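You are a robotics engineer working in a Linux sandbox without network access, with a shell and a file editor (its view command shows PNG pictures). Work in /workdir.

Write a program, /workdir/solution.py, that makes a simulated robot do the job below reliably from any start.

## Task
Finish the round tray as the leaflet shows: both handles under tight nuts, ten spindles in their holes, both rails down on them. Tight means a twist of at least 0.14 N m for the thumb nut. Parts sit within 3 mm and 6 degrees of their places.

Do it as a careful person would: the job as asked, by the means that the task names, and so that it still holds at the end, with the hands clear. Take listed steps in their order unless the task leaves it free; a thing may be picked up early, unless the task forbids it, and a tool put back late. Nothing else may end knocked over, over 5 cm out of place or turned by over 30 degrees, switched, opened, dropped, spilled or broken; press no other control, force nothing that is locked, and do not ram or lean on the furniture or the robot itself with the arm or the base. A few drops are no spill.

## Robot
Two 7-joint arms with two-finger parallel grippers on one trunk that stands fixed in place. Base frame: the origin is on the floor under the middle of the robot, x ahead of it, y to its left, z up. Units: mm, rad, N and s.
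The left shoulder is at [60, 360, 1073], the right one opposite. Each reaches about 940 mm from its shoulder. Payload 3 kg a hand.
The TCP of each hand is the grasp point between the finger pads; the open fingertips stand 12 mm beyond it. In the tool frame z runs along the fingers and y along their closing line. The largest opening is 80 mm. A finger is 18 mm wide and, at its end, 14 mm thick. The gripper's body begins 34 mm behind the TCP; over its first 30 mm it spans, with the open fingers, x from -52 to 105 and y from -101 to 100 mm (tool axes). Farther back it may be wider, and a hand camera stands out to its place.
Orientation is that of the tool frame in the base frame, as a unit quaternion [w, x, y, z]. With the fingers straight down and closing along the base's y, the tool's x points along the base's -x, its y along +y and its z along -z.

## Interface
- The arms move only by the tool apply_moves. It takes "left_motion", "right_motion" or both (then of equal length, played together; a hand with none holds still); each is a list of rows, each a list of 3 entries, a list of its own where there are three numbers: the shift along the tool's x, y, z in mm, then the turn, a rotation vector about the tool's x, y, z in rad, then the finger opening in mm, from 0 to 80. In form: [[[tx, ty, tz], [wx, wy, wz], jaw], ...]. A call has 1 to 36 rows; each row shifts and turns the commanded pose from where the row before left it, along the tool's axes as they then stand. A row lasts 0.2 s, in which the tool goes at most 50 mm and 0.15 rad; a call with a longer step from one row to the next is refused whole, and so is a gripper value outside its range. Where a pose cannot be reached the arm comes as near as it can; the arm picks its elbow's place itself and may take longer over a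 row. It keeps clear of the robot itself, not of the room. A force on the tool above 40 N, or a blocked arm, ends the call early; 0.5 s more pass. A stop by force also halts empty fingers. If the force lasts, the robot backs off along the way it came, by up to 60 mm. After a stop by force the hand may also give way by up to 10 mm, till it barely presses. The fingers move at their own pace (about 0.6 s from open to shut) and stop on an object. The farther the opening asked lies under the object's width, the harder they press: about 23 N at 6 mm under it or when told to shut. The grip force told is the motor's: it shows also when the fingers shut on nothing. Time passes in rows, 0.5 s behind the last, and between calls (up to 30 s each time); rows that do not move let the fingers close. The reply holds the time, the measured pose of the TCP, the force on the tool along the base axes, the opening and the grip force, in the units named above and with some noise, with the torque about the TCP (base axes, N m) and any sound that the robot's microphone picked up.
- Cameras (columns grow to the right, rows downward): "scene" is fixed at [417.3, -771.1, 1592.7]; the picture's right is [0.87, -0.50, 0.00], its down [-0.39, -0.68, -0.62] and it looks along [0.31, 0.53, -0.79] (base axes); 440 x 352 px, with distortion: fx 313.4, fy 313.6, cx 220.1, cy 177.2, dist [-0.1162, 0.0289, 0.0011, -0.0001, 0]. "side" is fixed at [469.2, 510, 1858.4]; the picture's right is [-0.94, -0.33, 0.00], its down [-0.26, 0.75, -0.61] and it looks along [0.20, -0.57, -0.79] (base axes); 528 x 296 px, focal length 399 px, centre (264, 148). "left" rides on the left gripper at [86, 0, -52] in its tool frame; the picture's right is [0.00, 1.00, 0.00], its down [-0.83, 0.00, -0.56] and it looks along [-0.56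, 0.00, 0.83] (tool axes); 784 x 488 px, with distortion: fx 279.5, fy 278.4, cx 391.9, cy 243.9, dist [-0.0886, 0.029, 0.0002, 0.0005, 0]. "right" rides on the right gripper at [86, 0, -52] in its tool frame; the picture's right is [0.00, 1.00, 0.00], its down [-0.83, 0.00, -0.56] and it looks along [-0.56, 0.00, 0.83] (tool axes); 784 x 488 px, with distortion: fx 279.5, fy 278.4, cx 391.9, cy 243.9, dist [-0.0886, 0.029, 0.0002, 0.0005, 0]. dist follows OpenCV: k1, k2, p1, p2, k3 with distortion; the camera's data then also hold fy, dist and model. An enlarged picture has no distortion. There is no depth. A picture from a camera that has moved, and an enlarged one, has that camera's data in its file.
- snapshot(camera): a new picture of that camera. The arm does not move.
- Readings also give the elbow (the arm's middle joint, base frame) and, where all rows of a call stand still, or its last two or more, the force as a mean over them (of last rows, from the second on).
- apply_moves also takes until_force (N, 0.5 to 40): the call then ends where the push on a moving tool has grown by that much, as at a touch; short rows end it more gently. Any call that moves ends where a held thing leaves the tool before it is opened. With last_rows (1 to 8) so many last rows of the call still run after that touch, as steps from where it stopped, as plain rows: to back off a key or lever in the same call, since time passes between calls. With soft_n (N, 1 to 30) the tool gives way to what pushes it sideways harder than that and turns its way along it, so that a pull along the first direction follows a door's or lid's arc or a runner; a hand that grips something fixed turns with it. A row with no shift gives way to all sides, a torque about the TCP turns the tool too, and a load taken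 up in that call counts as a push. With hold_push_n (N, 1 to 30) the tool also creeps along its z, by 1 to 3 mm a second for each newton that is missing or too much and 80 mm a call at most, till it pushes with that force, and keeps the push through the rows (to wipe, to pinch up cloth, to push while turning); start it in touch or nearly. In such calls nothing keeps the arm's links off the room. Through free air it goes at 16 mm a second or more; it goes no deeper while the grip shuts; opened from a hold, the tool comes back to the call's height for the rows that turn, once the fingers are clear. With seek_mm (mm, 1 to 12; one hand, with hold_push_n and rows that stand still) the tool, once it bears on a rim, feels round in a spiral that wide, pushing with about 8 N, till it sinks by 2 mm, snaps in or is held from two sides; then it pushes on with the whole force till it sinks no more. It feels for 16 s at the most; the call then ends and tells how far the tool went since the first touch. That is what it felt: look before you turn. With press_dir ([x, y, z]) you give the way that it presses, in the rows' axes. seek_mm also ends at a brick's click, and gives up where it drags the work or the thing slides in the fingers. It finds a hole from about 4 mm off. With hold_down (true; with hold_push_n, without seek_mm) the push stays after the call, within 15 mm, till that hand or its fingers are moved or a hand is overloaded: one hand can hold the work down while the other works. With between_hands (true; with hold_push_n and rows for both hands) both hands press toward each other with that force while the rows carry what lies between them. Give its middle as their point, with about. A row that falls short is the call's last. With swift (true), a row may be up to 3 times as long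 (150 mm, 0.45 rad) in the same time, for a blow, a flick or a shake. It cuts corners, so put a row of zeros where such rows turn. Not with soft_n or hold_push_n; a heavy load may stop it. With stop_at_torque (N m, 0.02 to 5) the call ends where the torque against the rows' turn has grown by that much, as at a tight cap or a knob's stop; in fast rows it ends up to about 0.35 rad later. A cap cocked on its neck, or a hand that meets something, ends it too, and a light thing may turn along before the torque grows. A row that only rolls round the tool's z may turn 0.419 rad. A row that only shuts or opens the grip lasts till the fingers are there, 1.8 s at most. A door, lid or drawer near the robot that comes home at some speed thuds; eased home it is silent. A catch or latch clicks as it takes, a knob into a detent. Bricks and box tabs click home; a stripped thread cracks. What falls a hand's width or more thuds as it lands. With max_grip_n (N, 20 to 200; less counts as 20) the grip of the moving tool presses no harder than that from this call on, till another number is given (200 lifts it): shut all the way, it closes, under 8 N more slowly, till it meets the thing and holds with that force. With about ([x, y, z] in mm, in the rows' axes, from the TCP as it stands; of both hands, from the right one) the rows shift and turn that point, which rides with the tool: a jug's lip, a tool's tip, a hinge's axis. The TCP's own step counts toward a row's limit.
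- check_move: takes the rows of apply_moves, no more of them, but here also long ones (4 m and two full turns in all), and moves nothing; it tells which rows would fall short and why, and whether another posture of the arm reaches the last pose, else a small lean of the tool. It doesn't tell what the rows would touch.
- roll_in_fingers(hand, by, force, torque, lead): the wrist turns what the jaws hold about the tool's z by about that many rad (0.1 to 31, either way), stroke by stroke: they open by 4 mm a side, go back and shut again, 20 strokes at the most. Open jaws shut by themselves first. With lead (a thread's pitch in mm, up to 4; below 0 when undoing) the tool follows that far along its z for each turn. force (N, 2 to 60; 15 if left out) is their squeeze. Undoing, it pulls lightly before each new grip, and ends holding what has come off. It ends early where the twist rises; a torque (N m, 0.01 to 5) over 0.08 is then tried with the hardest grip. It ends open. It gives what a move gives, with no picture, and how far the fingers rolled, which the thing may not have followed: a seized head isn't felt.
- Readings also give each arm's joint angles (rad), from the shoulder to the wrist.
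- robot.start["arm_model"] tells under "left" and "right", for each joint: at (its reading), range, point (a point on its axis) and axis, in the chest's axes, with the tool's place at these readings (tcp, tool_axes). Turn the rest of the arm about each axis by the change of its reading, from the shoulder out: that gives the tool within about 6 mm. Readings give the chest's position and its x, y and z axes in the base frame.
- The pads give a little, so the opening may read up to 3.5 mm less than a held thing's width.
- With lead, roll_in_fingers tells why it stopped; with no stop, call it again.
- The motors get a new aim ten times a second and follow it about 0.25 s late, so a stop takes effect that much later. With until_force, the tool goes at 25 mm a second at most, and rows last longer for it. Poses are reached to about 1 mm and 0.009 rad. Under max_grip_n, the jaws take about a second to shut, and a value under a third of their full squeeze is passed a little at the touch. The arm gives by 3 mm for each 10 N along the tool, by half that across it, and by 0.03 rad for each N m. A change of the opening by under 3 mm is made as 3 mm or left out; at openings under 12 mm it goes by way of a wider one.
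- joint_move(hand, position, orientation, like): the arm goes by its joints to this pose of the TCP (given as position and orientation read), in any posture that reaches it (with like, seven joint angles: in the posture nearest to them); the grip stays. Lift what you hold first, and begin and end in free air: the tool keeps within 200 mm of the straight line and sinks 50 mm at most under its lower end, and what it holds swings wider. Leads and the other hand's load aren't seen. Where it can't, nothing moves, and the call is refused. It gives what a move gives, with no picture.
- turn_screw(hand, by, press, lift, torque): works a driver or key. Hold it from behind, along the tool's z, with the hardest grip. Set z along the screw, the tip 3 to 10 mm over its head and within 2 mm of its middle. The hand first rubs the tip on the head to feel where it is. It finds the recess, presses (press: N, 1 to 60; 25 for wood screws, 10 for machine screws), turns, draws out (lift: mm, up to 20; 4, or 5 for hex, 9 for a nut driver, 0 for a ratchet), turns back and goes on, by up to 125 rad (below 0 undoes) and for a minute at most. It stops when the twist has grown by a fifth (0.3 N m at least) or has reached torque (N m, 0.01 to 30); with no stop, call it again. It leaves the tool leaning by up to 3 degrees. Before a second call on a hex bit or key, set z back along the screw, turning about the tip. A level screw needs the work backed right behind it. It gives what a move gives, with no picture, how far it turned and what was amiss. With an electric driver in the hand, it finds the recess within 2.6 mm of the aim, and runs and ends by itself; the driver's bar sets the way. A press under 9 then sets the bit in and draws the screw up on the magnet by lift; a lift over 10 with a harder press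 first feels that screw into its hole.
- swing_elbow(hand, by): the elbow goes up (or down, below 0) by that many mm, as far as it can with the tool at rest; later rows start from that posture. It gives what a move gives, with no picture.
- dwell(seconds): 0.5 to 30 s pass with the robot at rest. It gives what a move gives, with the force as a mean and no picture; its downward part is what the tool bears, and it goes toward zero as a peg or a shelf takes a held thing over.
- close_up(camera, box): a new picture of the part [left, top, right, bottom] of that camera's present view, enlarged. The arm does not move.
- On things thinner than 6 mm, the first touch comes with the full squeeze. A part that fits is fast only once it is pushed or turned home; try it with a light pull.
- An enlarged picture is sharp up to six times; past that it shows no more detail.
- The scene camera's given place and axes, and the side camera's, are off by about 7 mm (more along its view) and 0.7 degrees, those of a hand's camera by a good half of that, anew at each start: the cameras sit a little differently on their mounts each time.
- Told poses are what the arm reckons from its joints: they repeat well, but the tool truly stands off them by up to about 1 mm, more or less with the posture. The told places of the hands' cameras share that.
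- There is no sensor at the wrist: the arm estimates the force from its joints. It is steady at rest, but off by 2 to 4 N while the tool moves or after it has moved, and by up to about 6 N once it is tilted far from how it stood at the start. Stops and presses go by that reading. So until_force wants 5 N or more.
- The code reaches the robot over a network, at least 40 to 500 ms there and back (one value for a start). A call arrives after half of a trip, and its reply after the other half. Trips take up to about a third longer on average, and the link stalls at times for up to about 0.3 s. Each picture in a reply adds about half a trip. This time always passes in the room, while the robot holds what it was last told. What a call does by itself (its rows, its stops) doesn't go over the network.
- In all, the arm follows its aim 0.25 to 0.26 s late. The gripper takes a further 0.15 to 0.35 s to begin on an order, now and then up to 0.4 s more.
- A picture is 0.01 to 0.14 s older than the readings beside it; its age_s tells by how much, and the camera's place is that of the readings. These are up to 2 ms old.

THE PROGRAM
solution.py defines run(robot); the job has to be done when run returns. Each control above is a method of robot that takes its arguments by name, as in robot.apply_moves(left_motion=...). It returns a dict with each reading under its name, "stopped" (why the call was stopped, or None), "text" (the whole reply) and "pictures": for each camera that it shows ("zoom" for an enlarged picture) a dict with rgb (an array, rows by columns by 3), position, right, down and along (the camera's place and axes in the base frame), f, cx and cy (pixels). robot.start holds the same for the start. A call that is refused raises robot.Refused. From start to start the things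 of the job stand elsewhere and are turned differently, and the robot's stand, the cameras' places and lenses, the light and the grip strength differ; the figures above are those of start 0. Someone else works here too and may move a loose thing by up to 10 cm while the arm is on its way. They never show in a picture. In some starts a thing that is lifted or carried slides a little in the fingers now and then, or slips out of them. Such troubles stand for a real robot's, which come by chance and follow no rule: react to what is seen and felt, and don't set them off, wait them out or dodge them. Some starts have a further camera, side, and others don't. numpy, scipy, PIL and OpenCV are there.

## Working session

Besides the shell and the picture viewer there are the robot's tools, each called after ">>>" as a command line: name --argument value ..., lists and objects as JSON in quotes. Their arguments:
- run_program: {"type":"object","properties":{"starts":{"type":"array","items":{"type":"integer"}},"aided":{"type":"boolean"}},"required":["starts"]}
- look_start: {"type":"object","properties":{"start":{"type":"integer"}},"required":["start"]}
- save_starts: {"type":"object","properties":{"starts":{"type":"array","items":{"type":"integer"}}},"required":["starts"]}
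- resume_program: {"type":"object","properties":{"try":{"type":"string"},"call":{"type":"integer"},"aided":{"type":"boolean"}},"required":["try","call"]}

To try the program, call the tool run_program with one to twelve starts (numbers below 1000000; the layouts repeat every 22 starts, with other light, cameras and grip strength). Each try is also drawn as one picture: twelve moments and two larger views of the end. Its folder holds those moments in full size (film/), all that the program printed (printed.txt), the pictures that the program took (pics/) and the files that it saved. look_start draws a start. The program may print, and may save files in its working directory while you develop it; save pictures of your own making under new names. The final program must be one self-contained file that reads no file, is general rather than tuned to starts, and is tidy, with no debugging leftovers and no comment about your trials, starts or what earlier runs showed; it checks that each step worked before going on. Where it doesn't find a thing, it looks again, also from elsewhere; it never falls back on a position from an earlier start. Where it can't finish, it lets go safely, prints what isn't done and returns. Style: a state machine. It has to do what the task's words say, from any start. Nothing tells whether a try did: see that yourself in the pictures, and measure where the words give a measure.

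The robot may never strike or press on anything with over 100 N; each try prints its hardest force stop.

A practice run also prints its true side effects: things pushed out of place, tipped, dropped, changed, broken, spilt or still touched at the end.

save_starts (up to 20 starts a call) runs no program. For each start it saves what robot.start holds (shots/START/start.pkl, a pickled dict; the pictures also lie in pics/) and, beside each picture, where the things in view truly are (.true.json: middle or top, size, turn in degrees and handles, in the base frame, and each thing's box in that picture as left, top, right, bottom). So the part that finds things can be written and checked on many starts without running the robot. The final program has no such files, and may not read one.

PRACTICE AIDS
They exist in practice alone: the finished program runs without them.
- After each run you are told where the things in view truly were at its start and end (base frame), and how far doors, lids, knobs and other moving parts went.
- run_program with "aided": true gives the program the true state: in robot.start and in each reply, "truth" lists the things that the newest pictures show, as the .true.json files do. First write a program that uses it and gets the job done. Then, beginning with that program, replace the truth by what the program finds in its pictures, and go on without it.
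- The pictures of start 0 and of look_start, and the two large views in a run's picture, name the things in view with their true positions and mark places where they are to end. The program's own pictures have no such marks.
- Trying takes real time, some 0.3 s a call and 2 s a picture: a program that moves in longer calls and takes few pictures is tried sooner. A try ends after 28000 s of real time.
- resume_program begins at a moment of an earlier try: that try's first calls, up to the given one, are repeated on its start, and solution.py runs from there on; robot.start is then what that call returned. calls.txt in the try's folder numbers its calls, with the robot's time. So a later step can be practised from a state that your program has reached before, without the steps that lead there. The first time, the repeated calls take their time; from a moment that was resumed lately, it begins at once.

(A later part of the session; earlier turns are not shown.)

```bash
cd /workdir; cat dev/src/3_parts.py dev/src/4_arm.py
```

```text
# ---------------------------------------------------------------- the kit

DARK, PALE = (-0.33, -0.34, -0.33), (0.33, 0.34, 0.33)
TEAL, BRASS, PIN = (-1.0, 0.4, 0.0), (0.35, 0.0, -1.0), (0.6, 0.0, -1.0)

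# The tray's own frame lies in the middle of its top, with x toward the far row of holes.
TRAY_RADIUS, TRAY_HEIGHT, HOLE_RING = 160.0, 39.5, 143.0
ROW = np.radians([-40, -20, 0, 20, 40])
HOLES = [(side * HOLE_RING * np.cos(angle), side * HOLE_RING * np.sin(angle)) for side in (1, -1) for angle in ROW]
TRAY_HOLES = [(ring(4.25, 0, 24, hole), DARK) for hole in HOLES]
TRAY_EDGE = [(ring(TRAY_RADIUS, 0, 200), PALE)]


def turned(profile, tone):
    return [(np.vstack([ring(*lower), ring(*upper)]), tone) for lower, upper in zip(profile, profile[1:])]


def spindle_shape(lower_pin):
    """About its middle, along z."""
    half = [(8, 0), (7.8, 3.7), (6.45, 10.3), (7.95, 12), (7.95, 17)]
    pin = [(4, 17), (4, 27), (3, 28)]
    solids = turned(half, TEAL) + turned([(r, -z) for r, z in half], TEAL) + turned(pin, None)
    return Shape(solids + (turned([(r, -z) for r, z in pin], PIN) if lower_pin else []))


def handle_shape():
    """From the middle between its feet, along x."""
    solids = [(np.vstack([ring(10.9, z, 32, (side * x, 0)) for z in (0, 2.5) for x in (36, 59)]), DARK)
              for side in (1, -1)]
    path = [(34, 2.5, 0)] + [(15 + 19 * np.cos(a), 14.3 + 19 * np.sin(a), a) for a in np.linspace(0, np.pi / 2, 5)]
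    path += [(-x, z, np.pi - a) for x, z, a in path[::-1]]
    hoops = [carry(pose(turn([0, -a, 0]), (x, 0, z)), ring(5, 0, 16)) for x, z, a in path]
    solids += [(np.vstack(pair), DARK) for pair in zip(hoops, hoops[1:])]
    return Shape(solids, [(ring(3.75, 2.5, 24, (side * 58, 0)), PALE) for side in (1, -1)])


def rail_shape():
    """From under its middle hole, with x out of the bend."""
    def at(angle, radius=HOLE_RING):
        return radius * np.cos(angle) - HOLE_RING, radius * np.sin(angle)

    angles = np.radians(np.linspace(-42, 42, 17))
    cuts = [np.array([(*at(a, HOLE_RING + w), z) for w in (-9.9, 9.9) for z in (0.7, 13.3)]) for a in angles]
    solids = [(np.vstack(pair), DARK) for pair in zip(cuts, cuts[1:])]
    solids += [(np.vstack([ring(9.9, z, 32, at(a)) for z in (0.7, 13.3)]), DARK) for a in angles[[0, -1]]]
    return Shape(solids, [(ring(4.7, 13.5, 24, at(a)), DARK) for a in ROW])


def nut_shape():
    """From its underside, along z."""
    return Shape(turned([(7, 0), (7, 4.5), (10, 7.5), (10, 17), (6.5, 20), (1, 21)], BRASS))


def ramp(value, low, high):
    return np.clip((value - low) / (high - low), 0, 1)


def ratio(rgb, upper, lower):
    return np.log((rgb[..., upper] + 8) / (rgb[..., lower] + 8))


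def white(rgb):
    return rgb[..., 2] / 255


def dark(rgb):
    green = cv2.GaussianBlur(rgb[..., 1], (0, 0), 1) + 1
    return ramp(green / cv2.morphologyEx(green, cv2.MORPH_CLOSE, np.ones((61, 61))), 0.8, 0.45)


def teal(rgb):
    return ramp(ratio(rgb, 1, 0), 0.0, 0.25) * ramp(ratio(rgb, 2, 1), -0.4, -0.25)


def brass(rgb):
    yellow = ramp(np.minimum(ratio(rgb, 0, 2), ratio(rgb, 1, 2)), 0.6, 0.95)
    return cv2.morphologyEx(yellow, cv2.MORPH_CLOSE, np.ones((9, 9)))


def every(degrees, span=360):
    return np.radians(np.arange(0, span, degrees))


@dataclass(eq=False)
class Kind:
    name: str
    shape: Shape            # as it shows where it rests
    held: Shape             # as it shows in the air
    tint: object            # tells for each pixel how like the part's colour it is
    sure: float             # the share of its outline that must be borne out
    rests: list             # how it can rest: a pose, the turns that differ, and the levels over the table
    apart: float            # the least distance between two of them
    alike: list             # the turns that leave it the same
    grips: list             # where the tool may be, in its own axes, and how much that is disliked
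    width: float            # the opening that is read when it is held
    jaw: float              # the opening with which it is approached and let go
    entry: float            # how far over its seat it first meets it

    def stencils(self, rest, turns, level):
        """For each turn: its pose, the middles of its solids, and points close round its footprint."""
        clouds = [cloud for cloud, tone in self.shape.solids if tone is not None]
        within = np.array([cloud.mean(0) for cloud in clouds])
        footprint = np.full((300, 300), 255, np.uint8)
        for cloud in clouds:
            corners = (carry(rest, cloud)[:, :2] + 150).round().astype(np.int32)
            cv2.fillConvexPoly(footprint, cv2.convexHull(corners), 0)
        grown = (cv2.distanceTransform(footprint, cv2.DIST_L2, 5) < 6).astype(np.uint8)
        border = cv2.findContours(grown, cv2.RETR_EXTERNAL, cv2.CHAIN_APPROX_NONE)[0][0][:, 0] - 150.0
        border = border[::max(len(border) // 20, 8)]
        middles = carry(rest, within)
        nearest = norm(border[:, None] - middles[None, :, :2], axis=2).argmin(1)
        around = carry(inv(rest), np.column_stack([border, middles[nearest, 2]]))
        return [(flat(0, 0, level, yaw) @ rest, within, around) for yaw in turns]


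BOARD, HOLDER = 9.0, 21.0
LEVELS = (0.0, BOARD, HOLDER, TRAY_HEIGHT)
ROUND = [flat(0, 0, 0, yaw) for yaw in every(15)]

HANDLE = Kind(
    'handle', handle_shape(), handle_shape(), dark, sure=0.72, apart=25, width=9.4, jaw=30, entry=15,
    rests=[(flat(0, 0, 0), every(5, 180), LEVELS)],
    alike=[flat(0, 0, 0), flat(0, 0, 0, np.pi)], grips=[(tool_at((0, 0, 34), 0), 0)])
NUT = Kind(
    'nut', nut_shape(), nut_shape(), brass, sure=0.62, apart=18, width=19.3, jaw=31, entry=5,
    rests=[(flat(0, 0, 0), [0], LEVELS)],
    alike=ROUND, grips=[(tool_at((0, 0, 17), 0), 0)])
SPINDLE = Kind(
    'spindle', spindle_shape(False), spindle_shape(True), teal, sure=0.75, apart=15, width=15.1, jaw=28, entry=11,
    rests=[(flat(0, 0, 17), [0], [HOLDER])],
    alike=ROUND, grips=[(tool_at((0, 0, 12), 0), 0)])
RAIL = Kind(
    'rail', rail_shape(), rail_shape(), dark, sure=0.76, apart=22, width=20.2, jaw=32, entry=11,
    rests=[(flat(0, 0, 0), every(4), LEVELS)],
    alike=[flat(0, 0, 0)],
    grips=[(tool_at((HOLE_RING * (np.cos(a) - 1), HOLE_RING * np.sin(a), 15.5), a + np.pi / 2), 2 * abs(a))
           for a in np.radians([0, -10, 10, -20, 20])])
KINDS = (HANDLE, NUT, SPINDLE, RAIL)

NUT_SET_ON, NUT_DOWN, PITCH, NUT_TWIST = 10.0, 4.0, 1.0, 0.145


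@dataclass(eq=False)
class Part:
    kind: Kind
    pose: np.ndarray

    @property
    def at(self):
        return self.pose[:3, 3]


@dataclass(eq=False)
class Seat:
    name: str
    kind: Kind
    place: np.ndarray       # in the tray's frame
    filled: bool = False
    done: bool = False
    tries: int = 0


def leaflet():
    """The seats in the order in which the leaflet fills them."""
    sides = (('left', 122), ('right', -122))
    seats = [Seat(f'{side} handle', HANDLE, flat(0, y, 0)) for side, y in sides]
    seats += [Seat(f'{row} {side} nut', NUT, flat(x, y, NUT_SET_ON))
              for row, x in (('near', -58), ('far', 58)) for side, y in sides]
    for row, holes, yaw in (('far', HOLES[:5], 0), ('near', HOLES[5:], np.pi)):
        seats += [Seat(f'{row} spindle {k + 1}', SPINDLE, flat(*hole, 17)) for k, hole in enumerate(holes)]
        seats.append(Seat(f'{row} rail', RAIL, flat(*holes[2], 34, yaw)))
    return seats


# ---------------------------------------------------------------- the arm

class Arm:
    """One arm. It keeps track of the commanded pose and turns goals into rows."""

    def __init__(self, robot, side):
        self.robot, self.side, self.jaw = robot, side, 80.0
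        self.read(robot.start)

    def read(self, reply, aim=None):
        w, x, y, z = reply[self.side + '_orientation']
        self.tool = pose(Rotation.from_quat([x, y, z, w]).as_matrix(), reply[self.side + '_position'])
        self.width = reply[self.side + '_width']
        self.stopped = reply['stopped']
        self.astray = aim is not None and (bool(self.stopped) or norm(offset(aim, self.tool)[:3]) > 4)
        self.aim = self.tool if aim is None or self.astray else aim @ nudge(0.4 * offset(aim, self.tool))

    def play(self, steps, jaws, **guard):
        """Plays steps (shift and turn) with their openings, one a row. Tells whether the arm got to the end."""
        for first in range(0, len(steps), 36):
            rows, aim = [], self.aim
            for step, jaw in zip(steps[first:first + 36], jaws[first:]):
                rows.append([step[:3].tolist(), step[3:].tolist(), float(jaw)])
                aim = aim @ nudge(step)
            self.jaw = rows[-1][2]
            self.read(self.robot.apply_moves(**{self.side + '_motion': rows}, **guard), aim)
            if self.astray:
                return False
        return True

    def move(self, *goals, step=30.0, jaw=None, rest=0, **guard):
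        """Goes to the goals one after the other, along straight lines, and then rests for so many rows."""
        steps, aim = [], self.aim
        for goal in goals:
            start, end = (np.hstack([frame[:3, 3], *yaw_and_lean(frame)]) for frame in (aim, goal))
            way = end - start
            count = int(np.ceil(max(norm(way[:3]) / step, (abs(way[3]) + norm(way[4:])) / 0.13, 1)))
            for at in np.linspace(start, end, count + 1)[1:]:
                exact = offset(aim, tool_at(at[:3], at[3], at[4:]))
                steps.append(np.concatenate([exact[:3].round(1), exact[3:].round(3)]))
                aim = aim @ nudge(steps[-1])
        steps += [np.zeros(6)] * rest
        return self.play(steps, [self.jaw if jaw is None else jaw] * len(steps), **guard)

    def settle(self, goal):
        """Goes a short way and corrects till the tool stands over the goal."""
        for _ in range(4):
            if not self.move(goal, step=4, rest=2, until_force=9):
                return False
            if norm((self.tool - goal)[:2, 3]) < 0.45:
                break
        return True

    def set_jaw(self, jaw):
        return self.move(jaw=jaw, rest=2)


# ---------------------------------------------------------------- choosing how to hold

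FINGERTIPS = 13.0


def hand_boxes(jaw):
    """The hand in the tool's axes, as the low and the high corners of boxes."""
    half = jaw / 2
    finger = [((-9.5, half, -11), (9.5, half + 14.5, FINGERTIPS)), ((-12, half + 5, -34), (12, half + 26, -11))]
    other = [((x0, -y1, z0), (x1, -y0, z1)) for (x0, y0, z0), (x1, y1, z1) in finger]
    body, back = ((-20, -105, -112), (20, 105, -34)), ((-52, -18, -100), (-20, 18, -45))
    camera, wrist = ((20, -15, -100), (105, 15, -49)), ((-48, -90, -260), (48, 90, -105))
    return np.array([*finger, *other, body, back, camera, wrist], float)


def lowest(tool, jaw):
    """The height of the hand's lowest point."""
    return tool[2, 3] + (hand_boxes(jaw) * tool[2, :3]).min(1).sum(1).min()


def stretch(tool):
    """How far the arm is stretched, from the shoulder to the wrist."""
    way = tool[:3, 3] - 207 * tool[:3, 2] - SHOULDER
    along = way @ tool[:3, 2]
    return np.hypot(along, norm(way - along * tool[:3, 2]) - 88)


def strain(tool):
    """How awkward a pose is for the arm: endless where it is out of reach."""
    length = stretch(tool)
    if length > 706 or tool[2, 2] > -0.3:
        return np.inf
    yaw, lean = yaw_and_lean(tool)
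    roll = yaw - bearing(tool[:3, 3])
    if not -1.9 < roll < 3.55:
        return np.inf
    return 4 * norm(lean) + 0.05 * abs(roll - 1.5) + 0.06 * max(length - 694, 0)


def crowding(tool, jaw, obstacles, target):
    """How close the hand comes to the obstacles on its way down, and how much they hide the target."""
    boxes = hand_boxes(jaw)
    points = carry(inv(tool), np.vstack([obstacles[obstacles[:, 2] > tool[2, 3] - 70 + rise] - rise * UP
                                         for rise in (0, 15, 30, 50)]))[:, None]
    gap = norm(np.maximum(np.maximum(boxes[:, 0] - points, points - boxes[:, 1]), 0), axis=2).min(initial=50)
    if gap < 2.5:
        return np.inf
    sight = carry(raised(tool, 20), CAMERA[:3, 3]) - target
    along = (obstacles - target) @ sight / norm(sight)
    beside = norm(np.cross(obstacles - target, sight / norm(sight)), axis=1)[along > 12].min(initial=50)
    return 0.025 * max(11 - gap, 0) ** 2 + 0.1 * max(12 - beside, 0)


def best_turn(kind, where, grip, floor, obstacles):
    """Of the turns that leave the part the same, the one that suits a grip best, after its cost."""
    near = obstacles[norm(obstacles - where[:3, 3], axis=1) < 220]
    tools = [(where @ alike @ grip, alike) for alike in kind.alike]
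    options = [(strain(tool), tool, alike) for tool, alike in tools if lowest(tool, kind.jaw) > floor + 1.5]
    best = np.inf, None
    for cost, tool, alike in sorted(options, key=lambda option: option[0]):
        if cost < best[0]:
            cost += crowding(tool, kind.jaw, near, carry(tool, (0, 0, 10)))
            best = (cost, alike) if cost < best[0] else best
    return best


def plan_grasp(part, seat, obstacles):
    """The best grip for taking a part and, where a seat's pose is given, for setting it down there.

    Returns the part's pose and the seat's turn as that grip counts them, and the grip; None if there is none."""
    kind, best = part.kind, (np.inf, None)
    floor = np.vstack(kind.shape.clouds(part.pose))[:, 2].min()
    pitches = sorted(np.arange(-11, 12) * 0.06, key=abs)
    for pitch, (plain, dislike), flip in product(pitches, kind.grips, (0, np.pi)):
        if 4 * abs(pitch) + dislike > best[0] or (flip and len(kind.alike) > 1):
            continue
        grip = plain @ flat(0, 0, 0, flip) @ nudge([0, 0, 0, 0, pitch, 0])
        taking, alike = best_turn(kind, part.pose, grip, floor, obstacles)
        if taking + dislike < best[0]:
            setting, twist = (0, None) if seat is None else best_turn(kind, seat, grip, -np.inf, obstacles)
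            if taking + setting + dislike < best[0]:
                best = taking + setting + dislike, (part.pose @ alike, twist, grip)
    return best[1]
```

```bash
cd /workdir; head -c 29000 dev/src/5_job.py
```

```text
# ---------------------------------------------------------------- the job

class State(Enum):
    PARK_LEFT = auto()
    FIND_TRAY = auto()
    CALIBRATE = auto()
    CHOOSE = auto()
    SEARCH = auto()
    SLIDE_TRAY = auto()
    SLIDE_HOLDER = auto()
    PICK = auto()
    PLACE = auto()
    CHECK = auto()
    RUN_DOWN = auto()
    TIGHTEN = auto()
    INSPECT = auto()
    LEAVE = auto()


LOOKOUTS = [(620, -300), (560, 0), (560, -600), (420, -300)]
STATIONS = [(-70, 280), (-20, -300), (0, 0), (0, 150), (0, -150), (-60, -500), (-140, 400)]
MOST_TRIES = 6
STROKE = 0.72
FALL = PITCH * STROKE / np.pi


class Job:
    """Each state is a method that does one step, checks it, and returns the next state."""

    def __init__(self, robot):
        self.robot, self.arm = robot, Arm(robot, 'right')
        self.mount = np.zeros(6)
        self.tray = self.home = None
        self.seats, self.loose = leaflet(), []
        self.seat = self.part = self.grip = self.twist = self.hold = None
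        self.leads, self.searches = [], 0
        self.tray_slid, self.holder_slid = np.zeros(3), np.zeros(3)
        self.shift = self.anchor = None
        self.slides = self.inspections = 0

    def run(self):
        state = State.PARK_LEFT
        while state is not None:
            state = getattr(self, state.name.lower())()

    # ---- what is known

    @property
    def table(self):
        return self.tray[2, 3] - TRAY_HEIGHT

    def seated(self, but=None):
        return [Part(seat.kind, self.tray @ seat.place) for seat in self.seats if seat.filled and seat is not but]

    def loose_of(self, kind):
        return [part for part in self.loose if part.kind is kind]

    def missing(self, kind):
        return sum(seat.kind is kind and not seat.filled for seat in self.seats) - len(self.loose_of(kind))

    def tray_shape(self, rims, kinds):
        """The tray with all that is seated on it, of which only the given kinds count as its outline."""
        return Shape([(carry(seat.place, cloud), tone if seat.kind in kinds else None)
                      for seat in self.seats if seat.filled for cloud, tone in seat.kind.shape.solids], rims)

    def others(self, where):
        """The solids of the parts round the one at this pose."""
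        return [cloud for part in self.loose + self.seated() if 8 < norm(part.at - where[:3, 3]) < 260
                for cloud in part.kind.shape.clouds(part.pose)]

    def hiders(self, where):
        """What may hide a part at this pose."""
        board = carry(self.tray, np.vstack([ring(TRAY_RADIUS, z, 64) for z in (0, -12)]))
        return self.others(where) + ([board] if norm((where - self.tray)[:2, 3]) > TRAY_RADIUS else [])

    def obstacles(self, but):
        """Points on the tray's top, on the plate in which the spindles stand, and on all parts but one."""
        clouds = [carry(self.tray, ring(radius, 0, int(radius * 0.8))) for radius in np.arange(8, TRAY_RADIUS + 1, 8)]
        if len(self.standing_spindles()) > 2:
            middle, size, degrees = cv2.minAreaRect(np.float32([part.at[:2] for part in self.standing_spindles()]))
            plate = block(*(np.linspace(-1, 1, 40) * (length / 2 + 28) for length in size), [HOLDER])
            clouds.append(carry(flat(*middle, self.table, np.radians(degrees)), plate))
        for part in self.loose + self.seated():
            clouds += part.kind.shape.clouds(part.pose) if norm(part.at - but.at) > 8 else []
        points = np.vstack(clouds)
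        return points[np.unique((points / 2.5).round(), axis=0, return_index=True)[1]]

    # ---- looking

    def look(self):
        return View(self.robot.snapshot(camera='right')['pictures']['right'], self.mount, self.arm.width)

    def look_closer(self, view, point, half):
        """An enlarged picture of so many mm round a point, from where the view was taken."""
        size = np.array(view.rgb.shape[1::-1])
        reach = np.clip(half * view.focal[0] / view.depth(point), 42, size[1] / 2 - 1) * size / size[1]
        middle = np.clip(view.project(point), reach, size - reach)
        box = [int(edge) for edge in (*(middle - reach), *(middle + reach))]
        return View(self.robot.close_up(camera='right', box=box)['pictures']['zoom'], self.mount, self.arm.width)

    def look_round(self, point):
        """Four views from over a point, or from as near to it as the arm reaches."""
        way = point[:2] - SHOULDER[:2]
        spot = [*(SHOULDER[:2] + way * np.clip(norm(way), 480, 770) / norm(way)), self.tray[2, 3] + 190]
        yaws = bearing(spot) + np.pi / 2 * np.arange(-1, 3)
        views = []
        for yaw in yaws if yaw_and_lean(self.arm.aim)[0] < yaws.mean() else yaws[::-1]:
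            self.travel(tool_at(spot, yaw), jaw=80 if self.hold is None else None)
            views.append(self.look())
        return views

    def in_hand(self, view):
        return [] if self.hold is None else self.part.kind.held.clouds(view.tool @ self.hold)

    def seek_tray(self, views, middle, levels):
        """The tray's pose, roughly, from its white disc and the dark of its holes and of what is seated on it."""
        marks = [(*hole, 0) for hole in HOLES] + [cloud.mean(0) for cloud, _ in self.tray_shape([], ()).solids]
        stencils = [(flat(0, 0, z), ring(155, 0, 48), ring(167, 0, 48)) for z in levels]
        for disc, _ in Cuts(views, white, middle, 420, 4).matches(stencils, 0.12, 100):
            turns = [disc @ flat(0, 0, 0, yaw) for yaw in every(1, 180) - np.pi / 2]
            places = np.array([carry(frame, marks) for frame in turns])
            spots = [cv2.GaussianBlur(dark(view.rgb).astype(np.float32), (0, 0), 4) for view in views]
            darkness = sum(sample(image, view.project(places)).sum(1) for image, view in zip(spots, views))
            return turns[darkness.argmax()]
        return None

    def follow_tray(self, views, reach=3.0):
        """Fits the tray where it was last seen. Tells whether it is still there."""
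        hiders = self.in_hand(views[0]) + [cloud for part in self.loose for cloud in part.kind.shape.clouds(part.pose)]
        guess = flat(*self.tray[:2, 3], self.home[2, 3], heading(self.tray))
        found, whole = fit(views, self.tray_shape(TRAY_HOLES + TRAY_EDGE, [SPINDLE]), guess,
                           (reach, reach, 1.2, 0, 0, reach / 150), reach, hiders)
        _, marks = fit(views, self.tray_shape(TRAY_HOLES, [SPINDLE]), found, np.zeros(6), 1.0, hiders)
        there = whole > 0.7 and marks > 0.55
        if there:
            self.tray = found
        return there

    def refind_tray(self):
        for aside in ((0, 0, 0), (-90, 0, 0), (0, 120, 0), (0, -120, 0)):
            views, last = self.look_round(self.tray[:3, 3] + aside), self.tray
            rough = self.seek_tray(views, last[:3, 3], [last[2, 3]])
            if rough is not None:
                self.tray = rough
                if self.follow_tray(views, 7.0) and self.follow_tray(views):
                    return True
                self.tray = last
        return False

    def refit(self, views, kind, guess, spread=(3, 3, 0.7, 0, 0, 0.05), doubt=1.0):
        """The best fit of a part near a guess, after its share."""
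        hiders, best = self.hiders(guess), (0.0, guess)
        for reach in (4.0, 2.0, 7.0):
            found, share = fit(views, kind.shape, guess, spread, reach, hiders)
            best = (share, found) if share > best[0] else best
            if not kind.sure - doubt < best[0] < kind.sure + 0.12:
                break
        return best

    def follow_part(self, views, part):
        share, found = self.refit(views, part.kind, part.pose)
        if share > part.kind.sure - 0.1:
            part.pose = found
        return share > part.kind.sure - 0.1

    def follow_hold(self, views):
        """Fits the held part, which may have slid or pivoted between the fingers."""
        tool, kind = views[0].tool, self.part.kind
        guess, hiders = tool @ self.hold, self.others(tool @ self.hold)
        about = flat(*tool[:3, 3], yaw_and_lean(tool)[0])
        roll = 0.03 if kind is HANDLE else 0.008
        best, share = fit(views, kind.held, guess, (1, 0.6, 0.3, roll, 0.015, 0.008), 2.0, hiders, about)
        for drop in (0, 3, 6, 10) if share < kind.sure + 0.12 else ():
            found, other = fit(views, kind.held, raised(guess, -drop), (3, 1, 3, 4 * roll, 0.12, 0.02), 3.5, hiders, about)
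            if other > share + 0.06:
                best, share = found, other
        if share > kind.sure - 0.15:
            self.hold = inv(tool) @ best
        return share > kind.sure - 0.15

    # ---- moving

    def cruising(self, tool):
        """The pose, raised till the hand and what it holds pass over everything on the table."""
        bottom = min(lowest(tool, self.arm.jaw), tool[2, 3] - 45)
        return raised(tool, max(self.tray[2, 3] + 62 - bottom, 0))

    def travel(self, goal, jaw=None):
        """Goes up, then over the goal, and stays at cruising height."""
        over = self.cruising(self.arm.aim)
        if over[2, 3] > self.arm.aim[2, 3] + 3 and not self.arm.move(over, step=18):
            return False
        return self.arm.move(self.cruising(goal), jaw=jaw, rest=3)

    def lower(self, goal, step=5.0, rest=2):
        return self.arm.move(goal, step=step, rest=rest, until_force=10)

    def holding(self):
        return abs(self.arm.width - self.part.kind.width) < 3.0

    def take_hold(self):
        """Looks twice on the way down to the chosen part, and shuts the fingers on it. Tells whether they hold it."""
        part, arm = self.part, self.arm
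        if not self.travel(part.pose @ self.grip, jaw=part.kind.jaw):
            return False
        views = [self.look()]
        if not self.follow_part(views, part) or not self.lower(raised(part.pose @ self.grip, 30)):
            return False
        views.append(self.look())
        if not self.follow_part(views[1:], part):
            return False
        goal = part.pose @ self.grip
        if not (self.lower(raised(goal, 20), rest=0) and self.lower(goal, step=4)):
            return False
        arm.set_jaw(0)
        if not self.holding():
            arm.set_jaw(part.kind.jaw)
            return False
        self.hold = nudge(offset(arm.tool, goal) * (1, 0, 1, 0, 1, 0)) @ inv(self.grip)
        return True

    def let_go(self):
        self.arm.move(self.arm.tool, rest=1)
        self.arm.set_jaw(max(self.part.kind.jaw, self.arm.width + 8))
        self.hold = None

    def lose(self, where):
        """Gives up the chosen part and has it looked for again."""
        if self.hold is not None:
            self.let_go()
        self.loose = [part for part in self.loose if part is not self.part]
        self.leads.append(where)
        return State.SEARCH

    def slide(self):
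        """Takes hold of the chosen part and draws what it stands in along the table. Returns the way gone."""
        if not self.take_hold():
            return None
        start = self.arm.tool[:3, 3]
        self.arm.move(flat(*self.shift) @ self.arm.aim, step=3, rest=2, until_force=22)
        way = (self.arm.tool[:3, 3] - start) * (1, 1, 0)
        self.let_go()
        self.arm.move(raised(self.arm.aim, 30), step=8)
        return way

    def choose_grasp(self, part, seat=None):
        plan = plan_grasp(part, None if seat is None else self.tray @ seat.place, self.obstacles(part))
        if plan is not None:
            self.part = part
            part.pose, self.twist, self.grip = plan
        return plan is not None

    # ---- the states

    def park_left(self):
        left = Arm(self.robot, 'left')
        left.move(pose(left.tool[:3, :3], SHOULDER * (1, -1, 1) + (340, 60, -20)))
        return State.FIND_TRAY

    def find_tray(self):
        height = SHOULDER[2] - 20
        for x, y in LOOKOUTS:
            views = []
            for aside in (-130, 130):
                self.arm.move(tool_at((x, y + aside, height), 0), rest=2)
                views.append(self.look())
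            self.tray = self.seek_tray(views, (x + 130, y), height - np.arange(150, 420, 8))
            if self.tray is not None:
                return State.CALIBRATE
        return State.LEAVE

    def calibrate(self):
        """Finds how the camera sits on the hand, from upright and leaning views of the tray."""
        views = self.look_round(self.tray[:3, 3])
        for spot, lean in (((-40, -40, 140), (0, -0.35)), ((-20, 0, 140), (0.4, 0)), ((-40, 40, 140), (0, 0.35))):
            self.arm.move(tool_at(self.tray[:3, 3] + spot, np.pi, lean), rest=3)
            views.append(self.look())
        rough = self.seek_tray(views[:4], self.tray[:3, 3], self.tray[2, 3] + np.arange(-24, 25, 4))
        found, share = self.tray if rough is None else rough, 0.0
        for reach in (12, 6, 2):
            found, share = fit(views, Shape(rims=TRAY_HOLES + TRAY_EDGE), found, (6, 6, 6, 0, 0, 0.04), reach,
                               play=(4, 4, 4, 0.01, 0.01, 0.01))
        if share < 0.8:
            self.searches += 1
            return State.FIND_TRAY if self.searches < MOST_TRIES else State.LEAVE
        self.mount, self.tray, self.home, self.searches = views[0].mount, found, found, 0
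        self.leads = [self.home[:3, 3] + (*station, 0) for station in STATIONS[:2]]
        return State.SEARCH

    def search(self):
        """Checks the known parts round each lead, and looks there for those that are missing."""
        while self.leads:
            views = self.look_round(self.leads.pop(0))
            middle = views[0].tool[:3, 3]
            if norm((middle - self.tray[:3, 3])[:2]) < 400 and not self.follow_tray(views) and not self.refind_tray():
                return State.LEAVE
            self.loose = [part for part in self.loose if norm((part.at - middle)[:2]) > 240]
            for kind in KINDS:
                self.find(views, kind, middle)
        return State.CHOOSE

    def find(self, views, kind, middle):
        cuts = Cuts(views, kind.tint, middle, 300, 2.5)
        for rest, turns, levels in kind.rests:
            if self.missing(kind) <= 0:
                return
            matches = [match for level in levels for match in
                       cuts.matches(kind.stencils(rest, turns, self.table + level), kind.sure - 0.18, kind.apart)]
            for guess, _ in sorted(matches, key=lambda match: -match[1])[:40]:
                known = [part.at for part in self.loose + self.seated() if part.kind is kind]
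                if self.missing(kind) > 0 and all(norm((at - guess[:3, 3])[:2]) > kind.apart for at in known):
                    share, found = self.refit(views, kind, guess, doubt=0.2)
                    if share > kind.sure and all(norm((at - found[:3, 3])[:2]) > kind.apart / 2 for at in known):
                        self.loose.append(Part(kind, found))

    def choose(self):
        """Decides on the next step."""
        seat = self.seat = next((seat for seat in self.seats if not seat.done), None)
        if self.tray_needs_sliding():
            return State.SLIDE_TRAY
        if seat is None:
            return State.INSPECT
        if seat.tries >= MOST_TRIES:
            return State.LEAVE
        if seat.filled:
            return State.RUN_DOWN
        if seat.kind is SPINDLE and self.holder_needs_sliding():
            return State.SLIDE_HOLDER
        parts = sorted(self.loose_of(seat.kind), key=lambda part: norm((part.at - SHOULDER)[:2]),
                       reverse=seat.kind is SPINDLE)
        if seat.kind is SPINDLE and self.anchor is not None and parts:
            parts.sort(key=lambda part, anchor=self.anchor_spindle(): part is anchor)
        if any(self.choose_grasp(part, seat) for part in parts):
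            return State.PICK
        if self.searches >= len(STATIONS):
            return State.LEAVE
        self.leads.append(self.home[:3, 3] + (*STATIONS[self.searches], 0))
        self.searches += 1
        return State.SEARCH

    def tray_needs_sliding(self):
        """The far seats are out of reach till the tray is drawn nearer; afterwards it goes back."""
        if self.slides >= 8 or not all(seat.done for seat in self.seats[:4]):
            return False
        if all(seat.done for seat in self.seats if seat.place[0, 3] > 0):
            self.shift = -self.tray_slid
            return norm(self.shift) > 20
        excess = max(norm((carry(self.tray, (*hole, 0)) - SHOULDER)[:2]) for hole in HOLES) - 780
        self.shift = np.array([-excess - 16, 0, 0])
        return excess > 0

    def slide_tray(self):
        """Draws the tray by the handle whose pull turns it the straighter."""
        self.slides += 1
        handles = [part for part in self.seated() if part.kind is HANDLE]
        turning = np.sign(self.shift[0]) * (heading(self.tray) - heading(self.home) + 0.01)
        handles.sort(key=lambda part: -turning * part.at[1])
        before = self.tray[:3, 3]
        way = self.slide() if any(self.choose_grasp(handle) for handle in handles) else None
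        if way is not None:
            self.tray = flat(*way) @ self.tray
        if not self.refind_tray():
            return State.LEAVE
        if way is not None:
            self.tray_slid += (self.tray[:3, 3] - before) * (1, 1, 0)
        return State.CHOOSE

    def standing_spindles(self):
        return [part for part in self.loose_of(SPINDLE) if part.pose[2, 2] > 0.9]

    def anchor_spindle(self):
        return min(self.standing_spindles(), key=lambda part: norm(part.at - self.anchor), default=None)

    def holder_needs_sliding(self):
        """The holder is drawn within reach by one of its spindles, and pushed back before that one is taken."""
        standing = self.standing_spindles()
        if self.slides >= 8 or not standing:
            return False
        if len(standing) == 1:
            self.shift = -self.holder_slid
            return norm(self.shift) > 20
        excess = max(part.at[0] - SHOULDER[0] - np.sqrt(max(845 ** 2 - (part.at[1] - SHOULDER[1]) ** 2, 0))
                     for part in standing)
        if self.anchor is None:
            self.anchor = np.mean([part.at for part in standing], axis=0) - (35, 0, 0)
        self.shift = np.array([-min(excess + 12, self.anchor[0] - SHOULDER[0] - 560), 0, 0])
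        return excess > 0 and self.shift[0] < -12

    def slide_holder(self):
        self.slides += 1
        spindle = self.anchor_spindle()
        way = self.slide() if self.choose_grasp(spindle) else None
        if way is not None:
            self.holder_slid += way
            self.anchor = spindle.at + way
        self.loose = [part for part in self.loose if part not in self.standing_spindles()]
        self.leads.append(self.anchor + (35, 0, 0))
        return State.SEARCH

    def pick(self):
        self.seat.tries += 1
        if not self.take_hold():
            return self.lose(self.part.at)
        self.loose.remove(self.part)
        if not (self.arm.move(raised(self.arm.aim, 15), step=3) and self.holding()):
            return self.lose(self.part.at)
        return State.PLACE

    def seat_pose(self, height=0.0):
        """Where the tool is when the held part stands so high over its seat."""
        return raised(self.tray @ self.seat.place @ self.twist @ inv(self.hold), height)

    def aim_at_seat(self):
        """Measures the tray and the held part anew. Tells whether both were seen."""
        views = [self.look()]
        if self.part.kind in (NUT, SPINDLE):
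            views.append(self.look_closer(views[0], carry(views[0].tool, (0, 0, 12)), 30))
        return self.follow_hold(views) and self.follow_tray(views[:1], 2.0)

    def place(self):
        arm, entry = self.arm, self.seat.kind.entry
        for attempt in range(4):
            if not (self.travel(self.seat_pose()) and self.holding()):
                break
            view = self.look()
            self.follow_hold([view])
            if not self.follow_tray([view], 4.0):
                if self.refind_tray():
                    continue
                return State.LEAVE
            if self.lower(self.seat_pose(entry + 12), rest=3) and self.aim_at_seat() and self.insert():
                self.let_go()
                return State.CHECK
            if not self.holding():
                break
        return self.lose(arm.tool[:3, 3]) if not self.holding() else State.LEAVE

    def insert(self):
        """Lowers the part onto its seat, feeling beside it if it catches. Tells whether it is down."""
        arm, entry = self.arm, self.seat.kind.entry
        for aside in ((0, 0), (0, 0), (1.2, 0), (-1.2, 0), (0, 1.2), (0, -1.2)):
            beside = flat(*carry(flat(0, 0, 0, yaw_and_lean(arm.aim)[0]), (*aside, 0)))
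            if arm.settle(beside @ self.seat_pose(entry + 2.5)):
                arm.move(beside @ self.seat_pose(0.3), step=1.2, rest=2, until_force=7)
            if not (self.holding() and self.aim_at_seat()):
                return False
            if arm.tool[2, 3] - self.seat_pose()[2, 3] < 2.5:
                return True
            arm.move(raised(arm.tool, 4), step=2)
        return False

    def sits(self, views, seat):
        """Whether the views show a part in the seat."""
        goal = self.tray @ seat.place
        share, found = self.refit(views, seat.kind, goal, (1, 1, 2, 0.04, 0.04, 0.01))
        miss = offset(goal, found)
        return share > seat.kind.sure - 0.15 and norm(miss[:3]) < 2.8 and norm(miss[3:5]) < 0.09

    def check(self):
        seat = self.seat
        self.arm.move(raised(self.arm.aim, 20), step=5)
        self.arm.move(raised(self.arm.aim, 25), step=15, rest=3)
        seat.filled = True
        views = [self.look()]
        if not (self.follow_tray(views) and self.sits(views, seat)):
            seat.filled = self.refind_tray() and self.sits(self.look_round(self.tray[:3, 3]), seat)
        if not seat.filled:
            return self.lose(self.tray[:3, 3])
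        seat.done, seat.tries, self.searches = seat.kind is not NUT, 0, 0
        return State.CHOOSE

    def over_nut(self, height, roll):
        return tool_at(carry(self.tray, (*self.seat.place[:2, 3], height)), heading(self.tray) + roll)

    def measure_nut(self):
        """Looks at the nut from over it, and notes how high it stands. Tells whether it was seen."""
        seat, arm = self.seat, self.arm
        over = self.over_nut(62, STROKE)
        if norm((arm.tool - over)[:2, 3]) > 10:
            self.travel(over, jaw=NUT.jaw)
        elif arm.tool[2, 3] < over[2, 3] - 20:
            arm.move(raised(arm.aim, 22), step=8)
        if not arm.move(over, step=10, jaw=NUT.jaw, rest=3, until_force=10):
            return False
        views = [self.look()]
        if not self.follow_tray(views):
            return False
        views.append(self.look_closer(views[0], carry(self.tray @ seat.place, (0, 0, 10)), 25))
        share, found = self.refit(views, NUT, self.tray @ seat.place, (0.3, 0.3, 4, 0, 0, 0))
        if share > NUT.sure - 0.1:
            seat.place[2, 3] = found[2, 3] - self.tray[2, 3]
        return share > NUT.sure - 0.1

    def straddle_nut(self):
        """Sets the open fingers round the nut, at the start of a stroke. Tells whether the tray is as expected."""
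        goal = self.over_nut(max(self.seat.place[2, 3] + 17, 21), STROKE)
        return self.arm.move(goal, step=5, jaw=27, rest=2, until_force=10) and self.follow_tray([self.look()])

    def run_down(self):
        """Spins the nut till it is nearly home, in strokes short enough to miss the handle's bow."""
        seat = self.seat
        seat.tries += 1
        if not self.measure_nut():
            if not self.refind_tray():
                return State.LEAVE
            seat.filled = self.sits(self.look_round(self.tray[:3, 3]), seat)
            return State.CHOOSE
        strokes = int((seat.place[2, 3] - NUT_DOWN - 0.5) / FALL)
        if strokes < 2:
            return State.TIGHTEN
        roll = np.array([0, 0, 0, 0, 0, STROKE / 2])
        stroke, jaws = [0 * roll, *[roll] * 4, 0 * roll, *[-roll] * 4], [0] * 5 + [27] * 5
        for count in map(len, np.array_split(range(strokes), -(-strokes // 3))):
            if not (self.straddle_nut() and self.arm.play(stroke * count, jaws * count)):
                break
            seat.place[2, 3] -= count * FALL
        return State.CHOOSE

    def tighten(self):
        """Turns the nut home till its twist is felt, and then on with the hardest grip."""
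        seat, arm = self.seat, self.arm
        for _ in range(7):
            if not self.straddle_nut():
                return State.CHOOSE
            arm.read(self.robot.roll_in_fingers(hand='right', by=2 * STROKE, lead=PITCH, torque=NUT_TWIST))
            arm.jaw, seat.place[2, 3] = NUT.jaw, max(seat.place[2, 3] - FALL, NUT_DOWN)
            if 'torque' in (arm.stopped or ''):
                break
        wrung = self.wring() and self.wring()
        seat.done = wrung and self.measure_nut() and seat.place[2, 3] < NUT_DOWN + 0.8
        return State.CHOOSE

    def wring(self):
        """Turns the nut in short steps till the fingers slide over it or the tray begins to turn along."""
        arm = self.arm
        if not (self.straddle_nut() and arm.set_jaw(0) and abs(arm.width - NUT.width) < 2):
            arm.set_jaw(NUT.jaw)
            return False
        before = heading(self.tray)
        for _ in range(4):
            if not (arm.play([np.array([0, 0, 0, 0, 0, 0.22])], [0]) and self.follow_tray([self.look()], 4.0)
                    and abs(heading(self.tray) - before) < 0.04):
                break
        arm.set_jaw(NUT.jaw)
        return True

    def inspect(self):
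        """Looks at the finished tray from all sides, and takes up again whatever is not in its seat."""
        self.inspections += 1
        views = self.look_round(self.tray[:3, 3])
        if not self.follow_tray(views) and self.refind_tray():
            views = self.look_round(self.tray[:3, 3])
        for seat in [seat for seat in self.seats if not self.sits(views, seat)]:
            print(f'The {seat.name} is not seen in its seat.')
        return State.LEAVE

    def leave(self):
        """Sets down what is still held, takes the hand clear and tells what is left to do."""
        if self.hold is not None:
            self.travel(self.part.pose @ inv(self.hold))
            self.arm.move(self.part.pose @ inv(self.hold), step=3, until_force=7)
            self.let_go()
        if self.tray is not None:
            self.travel(tool_at(SHOULDER + (440, 0, -50), 0))
        undone = [seat.name for seat in self.seats if not seat.done]
        print('Not done: ' + ', '.join(undone) + '.' if undone else 'The tray is finished.')


def run(robot):
    Job(robot).run()
```

```bash
cd /workdir; tail -c +29001 dev/src/5_job.py; cat dev/debug.py; cat dev/off.py dev/st.sh dev/lg.sh dev/build.py dev/ed.py
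```

```text
# ======== dev only
import pickle, time, traceback, sys
np.set_printoptions(precision=2, suppress=True, linewidth=250)
_log = open('debug.txt', 'w'); _n = dict(calls=0, clock=0, pics=0, truth=None, t0=time.process_time())
def say(*a): print(*a, file=_log, flush=True)
def six(T): o = offset(np.eye(4), T); return np.r_[o[:3], np.degrees(o[3:])]
class Spy:
    def __init__(s, r): s._r = r; s.start = r.start; s.Refused = r.Refused
    def __getattr__(s, name):
        f = getattr(s._r, name)
        def call(**kw):
            rep = f(**kw); _n['calls'] += 1
            if 'clock' in rep: _n['clock'] = rep['clock']
            if rep.get('truth'): _n['truth'] = rep['truth']
            if name in ('snapshot', 'close_up'): say(f"  #{_n['calls']} {name}")
            elif 'right_position' in rep:
                w, x, y, z = rep['right_orientation']; T = pose(Rotation.from_quat([x, y, z, w]).as_matrix(), rep['right_position']); yaw, lean = yaw_and_lean(T)
                extra = [l for l in rep['text'].split('\n') if l and not l.startswith(('left_', 'right_', 'chest', 'clock', 'right joints', 'left joints', 'stopped in'))]
                say(f"  #{_n['calls']} t{rep['clock']:.0f} {name[:5]} n{len(kw.get('right_motion', []))}", T[:3, 3].round(1), 'y%.2f' % yaw, lean, 'f', np.array(rep['right_ft_force']), 'w', rep['right_width'], ('g%.0f' % rep['right_grip_force']) if rep['right_grip_force'] > 5 else '', ('STOP ' + rep['stopped'][:150]) if rep['stopped'] else '', extra or '')
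            return rep
        return call
_fit = fit
def fit(views, shape, guess, spread, reach=3.0, hiders=(), about=None, play=None):
    T, sh = _fit(views, shape, guess, spread, reach, hiders, about, play)
    name = next((k.name + ('-held' if about is not None else '') for k in KINDS if shape is k.shape or shape is k.held), 'tray')
    if name == 'tray' and not np.any(spread): say(f'       marks {sh:.2f}')
    elif sys._getframe(2).f_code.co_name != 'find':
        say(f'     fit {name} v{len(views)} r{reach} {sh:.2f}', T[:3, 3].round(1), 'd', np.r_[(T - guess)[:3, 3], np.degrees(Rotation.from_matrix(T[:3, :3] @ guess[:3, :3].T).as_rotvec())].round(1))
    return T, sh
def _pack(job):
    def enc(v):
        if isinstance(v, Part): return ('P', v.kind.name, v.pose, job.loose.index(v) if v in job.loose else -1)
        if isinstance(v, Seat): return ('S', job.seats.index(v))
        return v
    d = {k: enc(v) for k, v in vars(job).items() if k not in ('robot', 'arm', 'seats', 'loose')}
    return d, [{k: v for k, v in vars(s).items() if k != 'kind'} for s in job.seats], [{**vars(p), 'kind': p.kind.name} for p in job.loose], job.arm.jaw
def _unpack(job, packed):
    d, seats, loose, jaw = packed; K = {k.name: k for k in KINDS}
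    for s, v in zip(job.seats, seats): vars(s).update(v)
    job.loose = [Part(**{**p, 'kind': K[p['kind']]}) for p in loose]; job.arm.jaw = jaw
    for k, v in d.items():
        if isinstance(v, tuple) and v and isinstance(v[0], str): v = job.seats[v[1]] if v[0] == 'S' else job.loose[v[3]] if v[3] >= 0 else Part(K[v[1]], v[2])
        setattr(job, k, v)
RESUME = None
STOP_AFTER = None
def HOOK(job, state): return state
def run(robot):
    job = Job(Spy(robot)); state = State.PARK_LEFT; states = {}
    if RESUME:
        name, packed, _n['calls'] = pickle.loads(RESUME); _unpack(job, packed); state = State[name]
    try:
        while state is not None:
            state = HOOK(job, state)
            if state is None: break
            states[_n['calls']] = (state.name, pickle.loads(pickle.dumps(_pack(job))), _n['calls']); pickle.dump(states, open('states.pkl', 'wb'))
            say(f"== {state.name} call {_n['calls']} t{_n['clock']:.0f} cpu{time.process_time() - _n['t0']:.0f}", job.seat.name if job.seat else '', f'try{job.seat.tries}' if job.seat else '')
            new = getattr(job, state.name.lower())()
            if state is State.SEARCH: say('   loose', ' '.join(f"{p.kind.name[0]}({p.at[0]:.0f},{p.at[1]:.0f},{p.at[2]:.0f}{'' if p.pose[2,2]>.9 else ' lying'})" for p in job.loose))
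            state = new
    except Exception:
        say(traceback.format_exc()); print(traceback.format_exc()[-600:])
import pickle,time,glob,sys
for f in ('1_geometry','2_vision','3_parts'): exec(open(f'/workdir/dev/src/{f}.py').read())
np.set_printoptions(precision=2,suppress=True,linewidth=220)
def load(s):
    log,tr=pickle.load(open(f'/workdir/runs/022_start{s}/views.pkl','rb'))
    return [View(l[1],np.zeros(6),l[3]) for l in log],tr
def six(T): o=offset(np.eye(4),T); return np.r_[o[:3],np.degrees(o[3:])]
def draw(view,items,up=1):
    img=cv2.resize(view.rgb[:,:,::-1].astype(np.uint8),None,fx=up,fy=up,interpolation=cv2.INTER_CUBIC)
    for shape,where in items:
        p,n,t=outline(view,shape,where)
        for u,v in (view.project(carry(where,p))+.5)*up-.5: cv2.circle(img,(int(u*16),int(v*16)),14,(0,255,0),-1,cv2.LINE_AA,4)
    return img
for f in ('4_arm','5_job'): exec(open(f'/workdir/dev/src/{f}.py').read())
import json,re,os
_d=open('/workdir/dev/debug.py').read(); exec(_d[_d.index('def _pack'):_d.index('RESUME = None')])
def run_pics(run):
    """call number -> picture file"""
    calls=[int(l.split()[0]) for l in open(f'/workdir/runs/{run}/calls.txt') if re.search('snapshot|close_up',l)]
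    files=sorted((f for f in glob.glob(f'/workdir/runs/{run}/pics/*.png') if not os.path.basename(f).startswith('000')),key=lambda f:int(os.path.basename(f).split('_')[0]))
    return dict(zip(calls[len(calls)-len(files):],files))
def width_at(run,call):
    w=80
    for l in open(f'/workdir/runs/{run}/debug.txt'):
        m=re.match(r'\s+#(\d+) .* w ([\d.]+)',l)
        if m and int(m[1])<call: w=float(m[2])
    return w
def job_at(run,call):
    st=pickle.load(open(f'/workdir/runs/{run}/states.pkl','rb')); k=max(c for c in st if c<=call)
    class Rb: start=pickle.load(open('/workdir/shots/1/start.pkl','rb'))
    J=Job(Rb); _unpack(J,st[k][1]); return J
def view_at(run,call,J):
    f=run_pics(run)[call]; p=json.load(open(f[:-4]+'.json')); p['rgb']=cv2.imread(f)[:,:,::-1]
    return View(p,J.mount,width_at(run,call))
#!/bin/bash
# st.sh run : compact state sequence
grep '^==' /workdir/runs/$1/debug.txt | grep -v CHOOSE | awk '{n=$2; sub("SLIDE_","SL",n); sub("RUN_DOWN","RD",n); sub("TIGHTEN","TI",n); sub("SEARCH","SE",n); sub("CHECK","CK",n); sub("PLACE","PL",n); sub("PICK","PK",n); printf "%s%s ", n,$4}'; echo
#!/bin/bash
# lg.sh run from to : the log between two call numbers
awk -v a=$2 -v b=$3 '/^ +#[0-9]+/{n=substr($1,2)+0} /^==/{n=$4+0} n>=a && n<=b' /workdir/runs/$1/debug.txt | grep -vE 'snapshot|close_up' | sed -E 's/ +/ /g; s/\[ /[/g; s/ \]/]/g; s/-0\. /0 /g; s/-0\.\]/0]/g; s/0\. /0 /g; s/0\.\]/0]/g; s/ q6 [0-9.]+//; s/apply //; s/stopped in row/row/; s/\(right hand\)//' | cut -c1-${4:-150}
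"""python3 dev/build.py final | dev [run_folder call] [extra.py]"""
import sys,glob,pickle
src=''.join(open(f).read() for f in sorted(glob.glob('/workdir/dev/src/*.py')))
if sys.argv[1]=='dev':
    src+=open('/workdir/dev/debug.py').read(); a=sys.argv[2:]
    if a and not a[0].endswith('.py'):
        st=pickle.load(open(f'/workdir/runs/{a[0]}/states.pkl','rb'))[int(a[1])]; src+='RESUME = %r\n'%pickle.dumps(st); a=a[2:]; print('resume in',st[0])
    if a: src+=open(a[0]).read()
open('/workdir/solution.py','w').write(src); compile(src,'solution.py','exec')
class Ed:
    def __init__(s,name): s.p='/workdir/dev/'+name; s.s=open(s.p).read()
    def rep(s,a,b):
        assert s.s.count(a)==1,(s.s.count(a),a); s.s=s.s.replace(a,b)
    def between(s,a,b,new):
        i=s.s.index(a); j=s.s.index(b,i+1) if b else len(s.s); s.s=s.s[:i]+new+s.s[j:]
    def __enter__(s): return s
    def __exit__(s,t,*a):
        if t is None: open(s.p,'w').write(s.s)
```

```bash
cd /workdir; ls runs | tail -8; dev/st.sh 029_start5; dev/lg.sh 029_start5 465 492 170; echo; dev/st.sh 029_start3
```

```text
027_start0
028_start0
029_start0
029_start2
029_start3
029_start4
029_start5
029_start6
PARK_LEFT0 FIND_TRAY1 CALIBRATE5 SE19 PK35 PL43 CK56 PK59 PL68 CK78 PK81 PL90 CK102 RD105 RD132 TI136 PK168 PL177 CK189 RD192 RD219 TI223 SLTRAY260 PK281 PL289 CK304 RD307 RD337 TI341 PK372 PL381 CK394 RD397 RD424 TI428 SLHOLDER468 SE481 PK490 PL498 LEAVE542 
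 #465 t1097 n3 [724.6 -396.4 802.6] y-0.26 [0 0] f [0.7 -0.4 -0.3] w 30.7 
 #466 t1100 n10 [724.8 -396.1 821.9] y0.62 [0 -0.01] f [-0.3 0.3 0.3] w 30.7 
 fit tray v1 r3.0 0.97 [679.4 -269.7 760] d [-0.3 -0.7 0.3 0 0 0]
 marks 1.00
 fit nut v2 r4.0 0.84 [724.4 -396.8 763.8] d [-0.2 0.1 -0.2 0 0 0]
== CHOOSE call 468 t1100 cpu53 far right nut try2
== SLIDE_HOLDER call 468 t1100 cpu53 far spindle 1 try0
 #469 t1102 n3 [724.5 -396. 866.5] y0.62 [0 -0.01] f [-0.7 -0.1 -1.] w 30.7 
 #470 t1106 n18 [760.8 41.6 867.9] y0.53 [0.16 0.09] f [-0.4 0.3 0] w 27.9 
 fit spindle v1 r4.0 1.00 [760.4 41.6 758.3] d [-0.5 0.2 0 0 0 0]
 #472 t1111 n16 [760.4 41.2 801.] y0.53 [0.16 0.09] f [-0.4 0.9 0] w 27.9 
 fit spindle v1 r4.0 0.94 [760.3 41.3 758.1] d [-0.1 -0.2 -0.2 0 0 0.1]
 #474 t1113 n3 [760.6 41.6 790.9] y0.53 [0.16 0.09] f [0.1 0.1 1.5] w 27.9 
 #475 t1115 n8 [760.3 41.2 769.6] y0.53 [0.16 0.09] f [-0.3 -0.5 0.4] w 27.9 
 #476 t1116 n2 [760.4 41.1 769.7] y0.53 [0.16 0.09] f [0 -0.2 0.6] w 15.2 g26 
 #477 t1124 n36 [654.4 41.6 771.2] y0.53 [0.16 0.09] f [3.9 0.5 1.8] w 15.2 g26 
 #478 t1126 n6 [642.5 41.5 770.9] y0.53 [0.16 0.09] f [1.9 -1.5 3.2] w 15.2 g26 
 #479 t1128 n2 [642.5 41.5 770.8] y0.53 [0.16 0.09] f [2. -1.3 3.1] w 15.2 g26 
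 #480 t1129 n2 [642. 41.4 770.4] y0.53 [0.15 0.09] f [-0.7 -0.8 0.9] w 28.2 
 #481 t1131 n4 [642. 41.6 800.9] y0.52 [0.15 0.09] f [0.1 0.5 0.6] w 28.2 
== SEARCH call 481 t1131 cpu53 far spindle 1 try0
 #482 t1132 n4 [641.7 41.3 866.8] y0.53 [0.15 0.09] f [-0.3 0.2 -0.2] w 28.2 
 #483 t1136 n17 [677.6 42.3 950.4] y-1.00 [0 0] f [0.2 -1. -0.8] w 79.4 
 #485 t1141 n16 [677.1 41.9 949.5] y0.58 [0 0] f [0.4 0.5 -0.1] w 79.4 
 #487 t1145 n16 [677.2 42.3 949.9] y2.15 [0 0] f [-0.3 -0.3 -0.3] w 79.4 
 #489 t1150 n16 [677.3 41.4 950.3] y3.72 [0 0] f [-0.5 0.2 -0.3] w 79.4 
 fit tray v4 r3.0 0.97 [680.1 -269.8 760] d [0.7 -0.2 0.4 0 0 0]
 marks 0.95
 loose r(746,-541,728) r(757,-490,728) s(594,109,758) s(758,42,758) s(757,-23,758) s(704,108,758) s(647,-21,758) s(649,108,758) s(759,107,758) s(703,43,758) s(702,-22,758
== CHOOSE call 490 t1150 cpu55 far spindle 1 try0
== PICK call 490 t1150 cpu56 far spindle 1 try0
 #491 t1155 n8 [759.1 106.2 866.7] y3.93 [0.25 0.25] f [0 1.5 -0.2] w 27.9 
 fit spindle v1 r4.0 0.94 [759.4 106.5 758.4] d [0.1 -0.1 0 0 0 0]

PARK_LEFT0 FIND_TRAY1 CALIBRATE5 SE19 PK35 PL43 CK53 PK56 PL65 CK75 PK78 PL87 CK99 RD102 RD132 TI136 PK167 PL176 CK188 RD191 RD218 TI222 SLTRAY259 PK280 PL289 CK309 RD312 RD342 TI346 PK377 PL386 CK414 RD417 RD447 TI451 SLHOLDER482 SE495 PK504 PL512 CK525 PK528 PL537 CK552 PK555 PL564 CK577 PK580 PL589 CK604 PK607 PL616 CK628 PK631 PL640 CK657 SLTRAY660 PK681 PL689 CK701 PK704 PL713 CK725 PK728 PL737 CK749 PK752 PL761 CK773 SLHOLDER776 SE789 PK798 PL806 CK818 PK821 SE830 PK839 PL847 CK858 INSPECT861 LEAVE870 
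```

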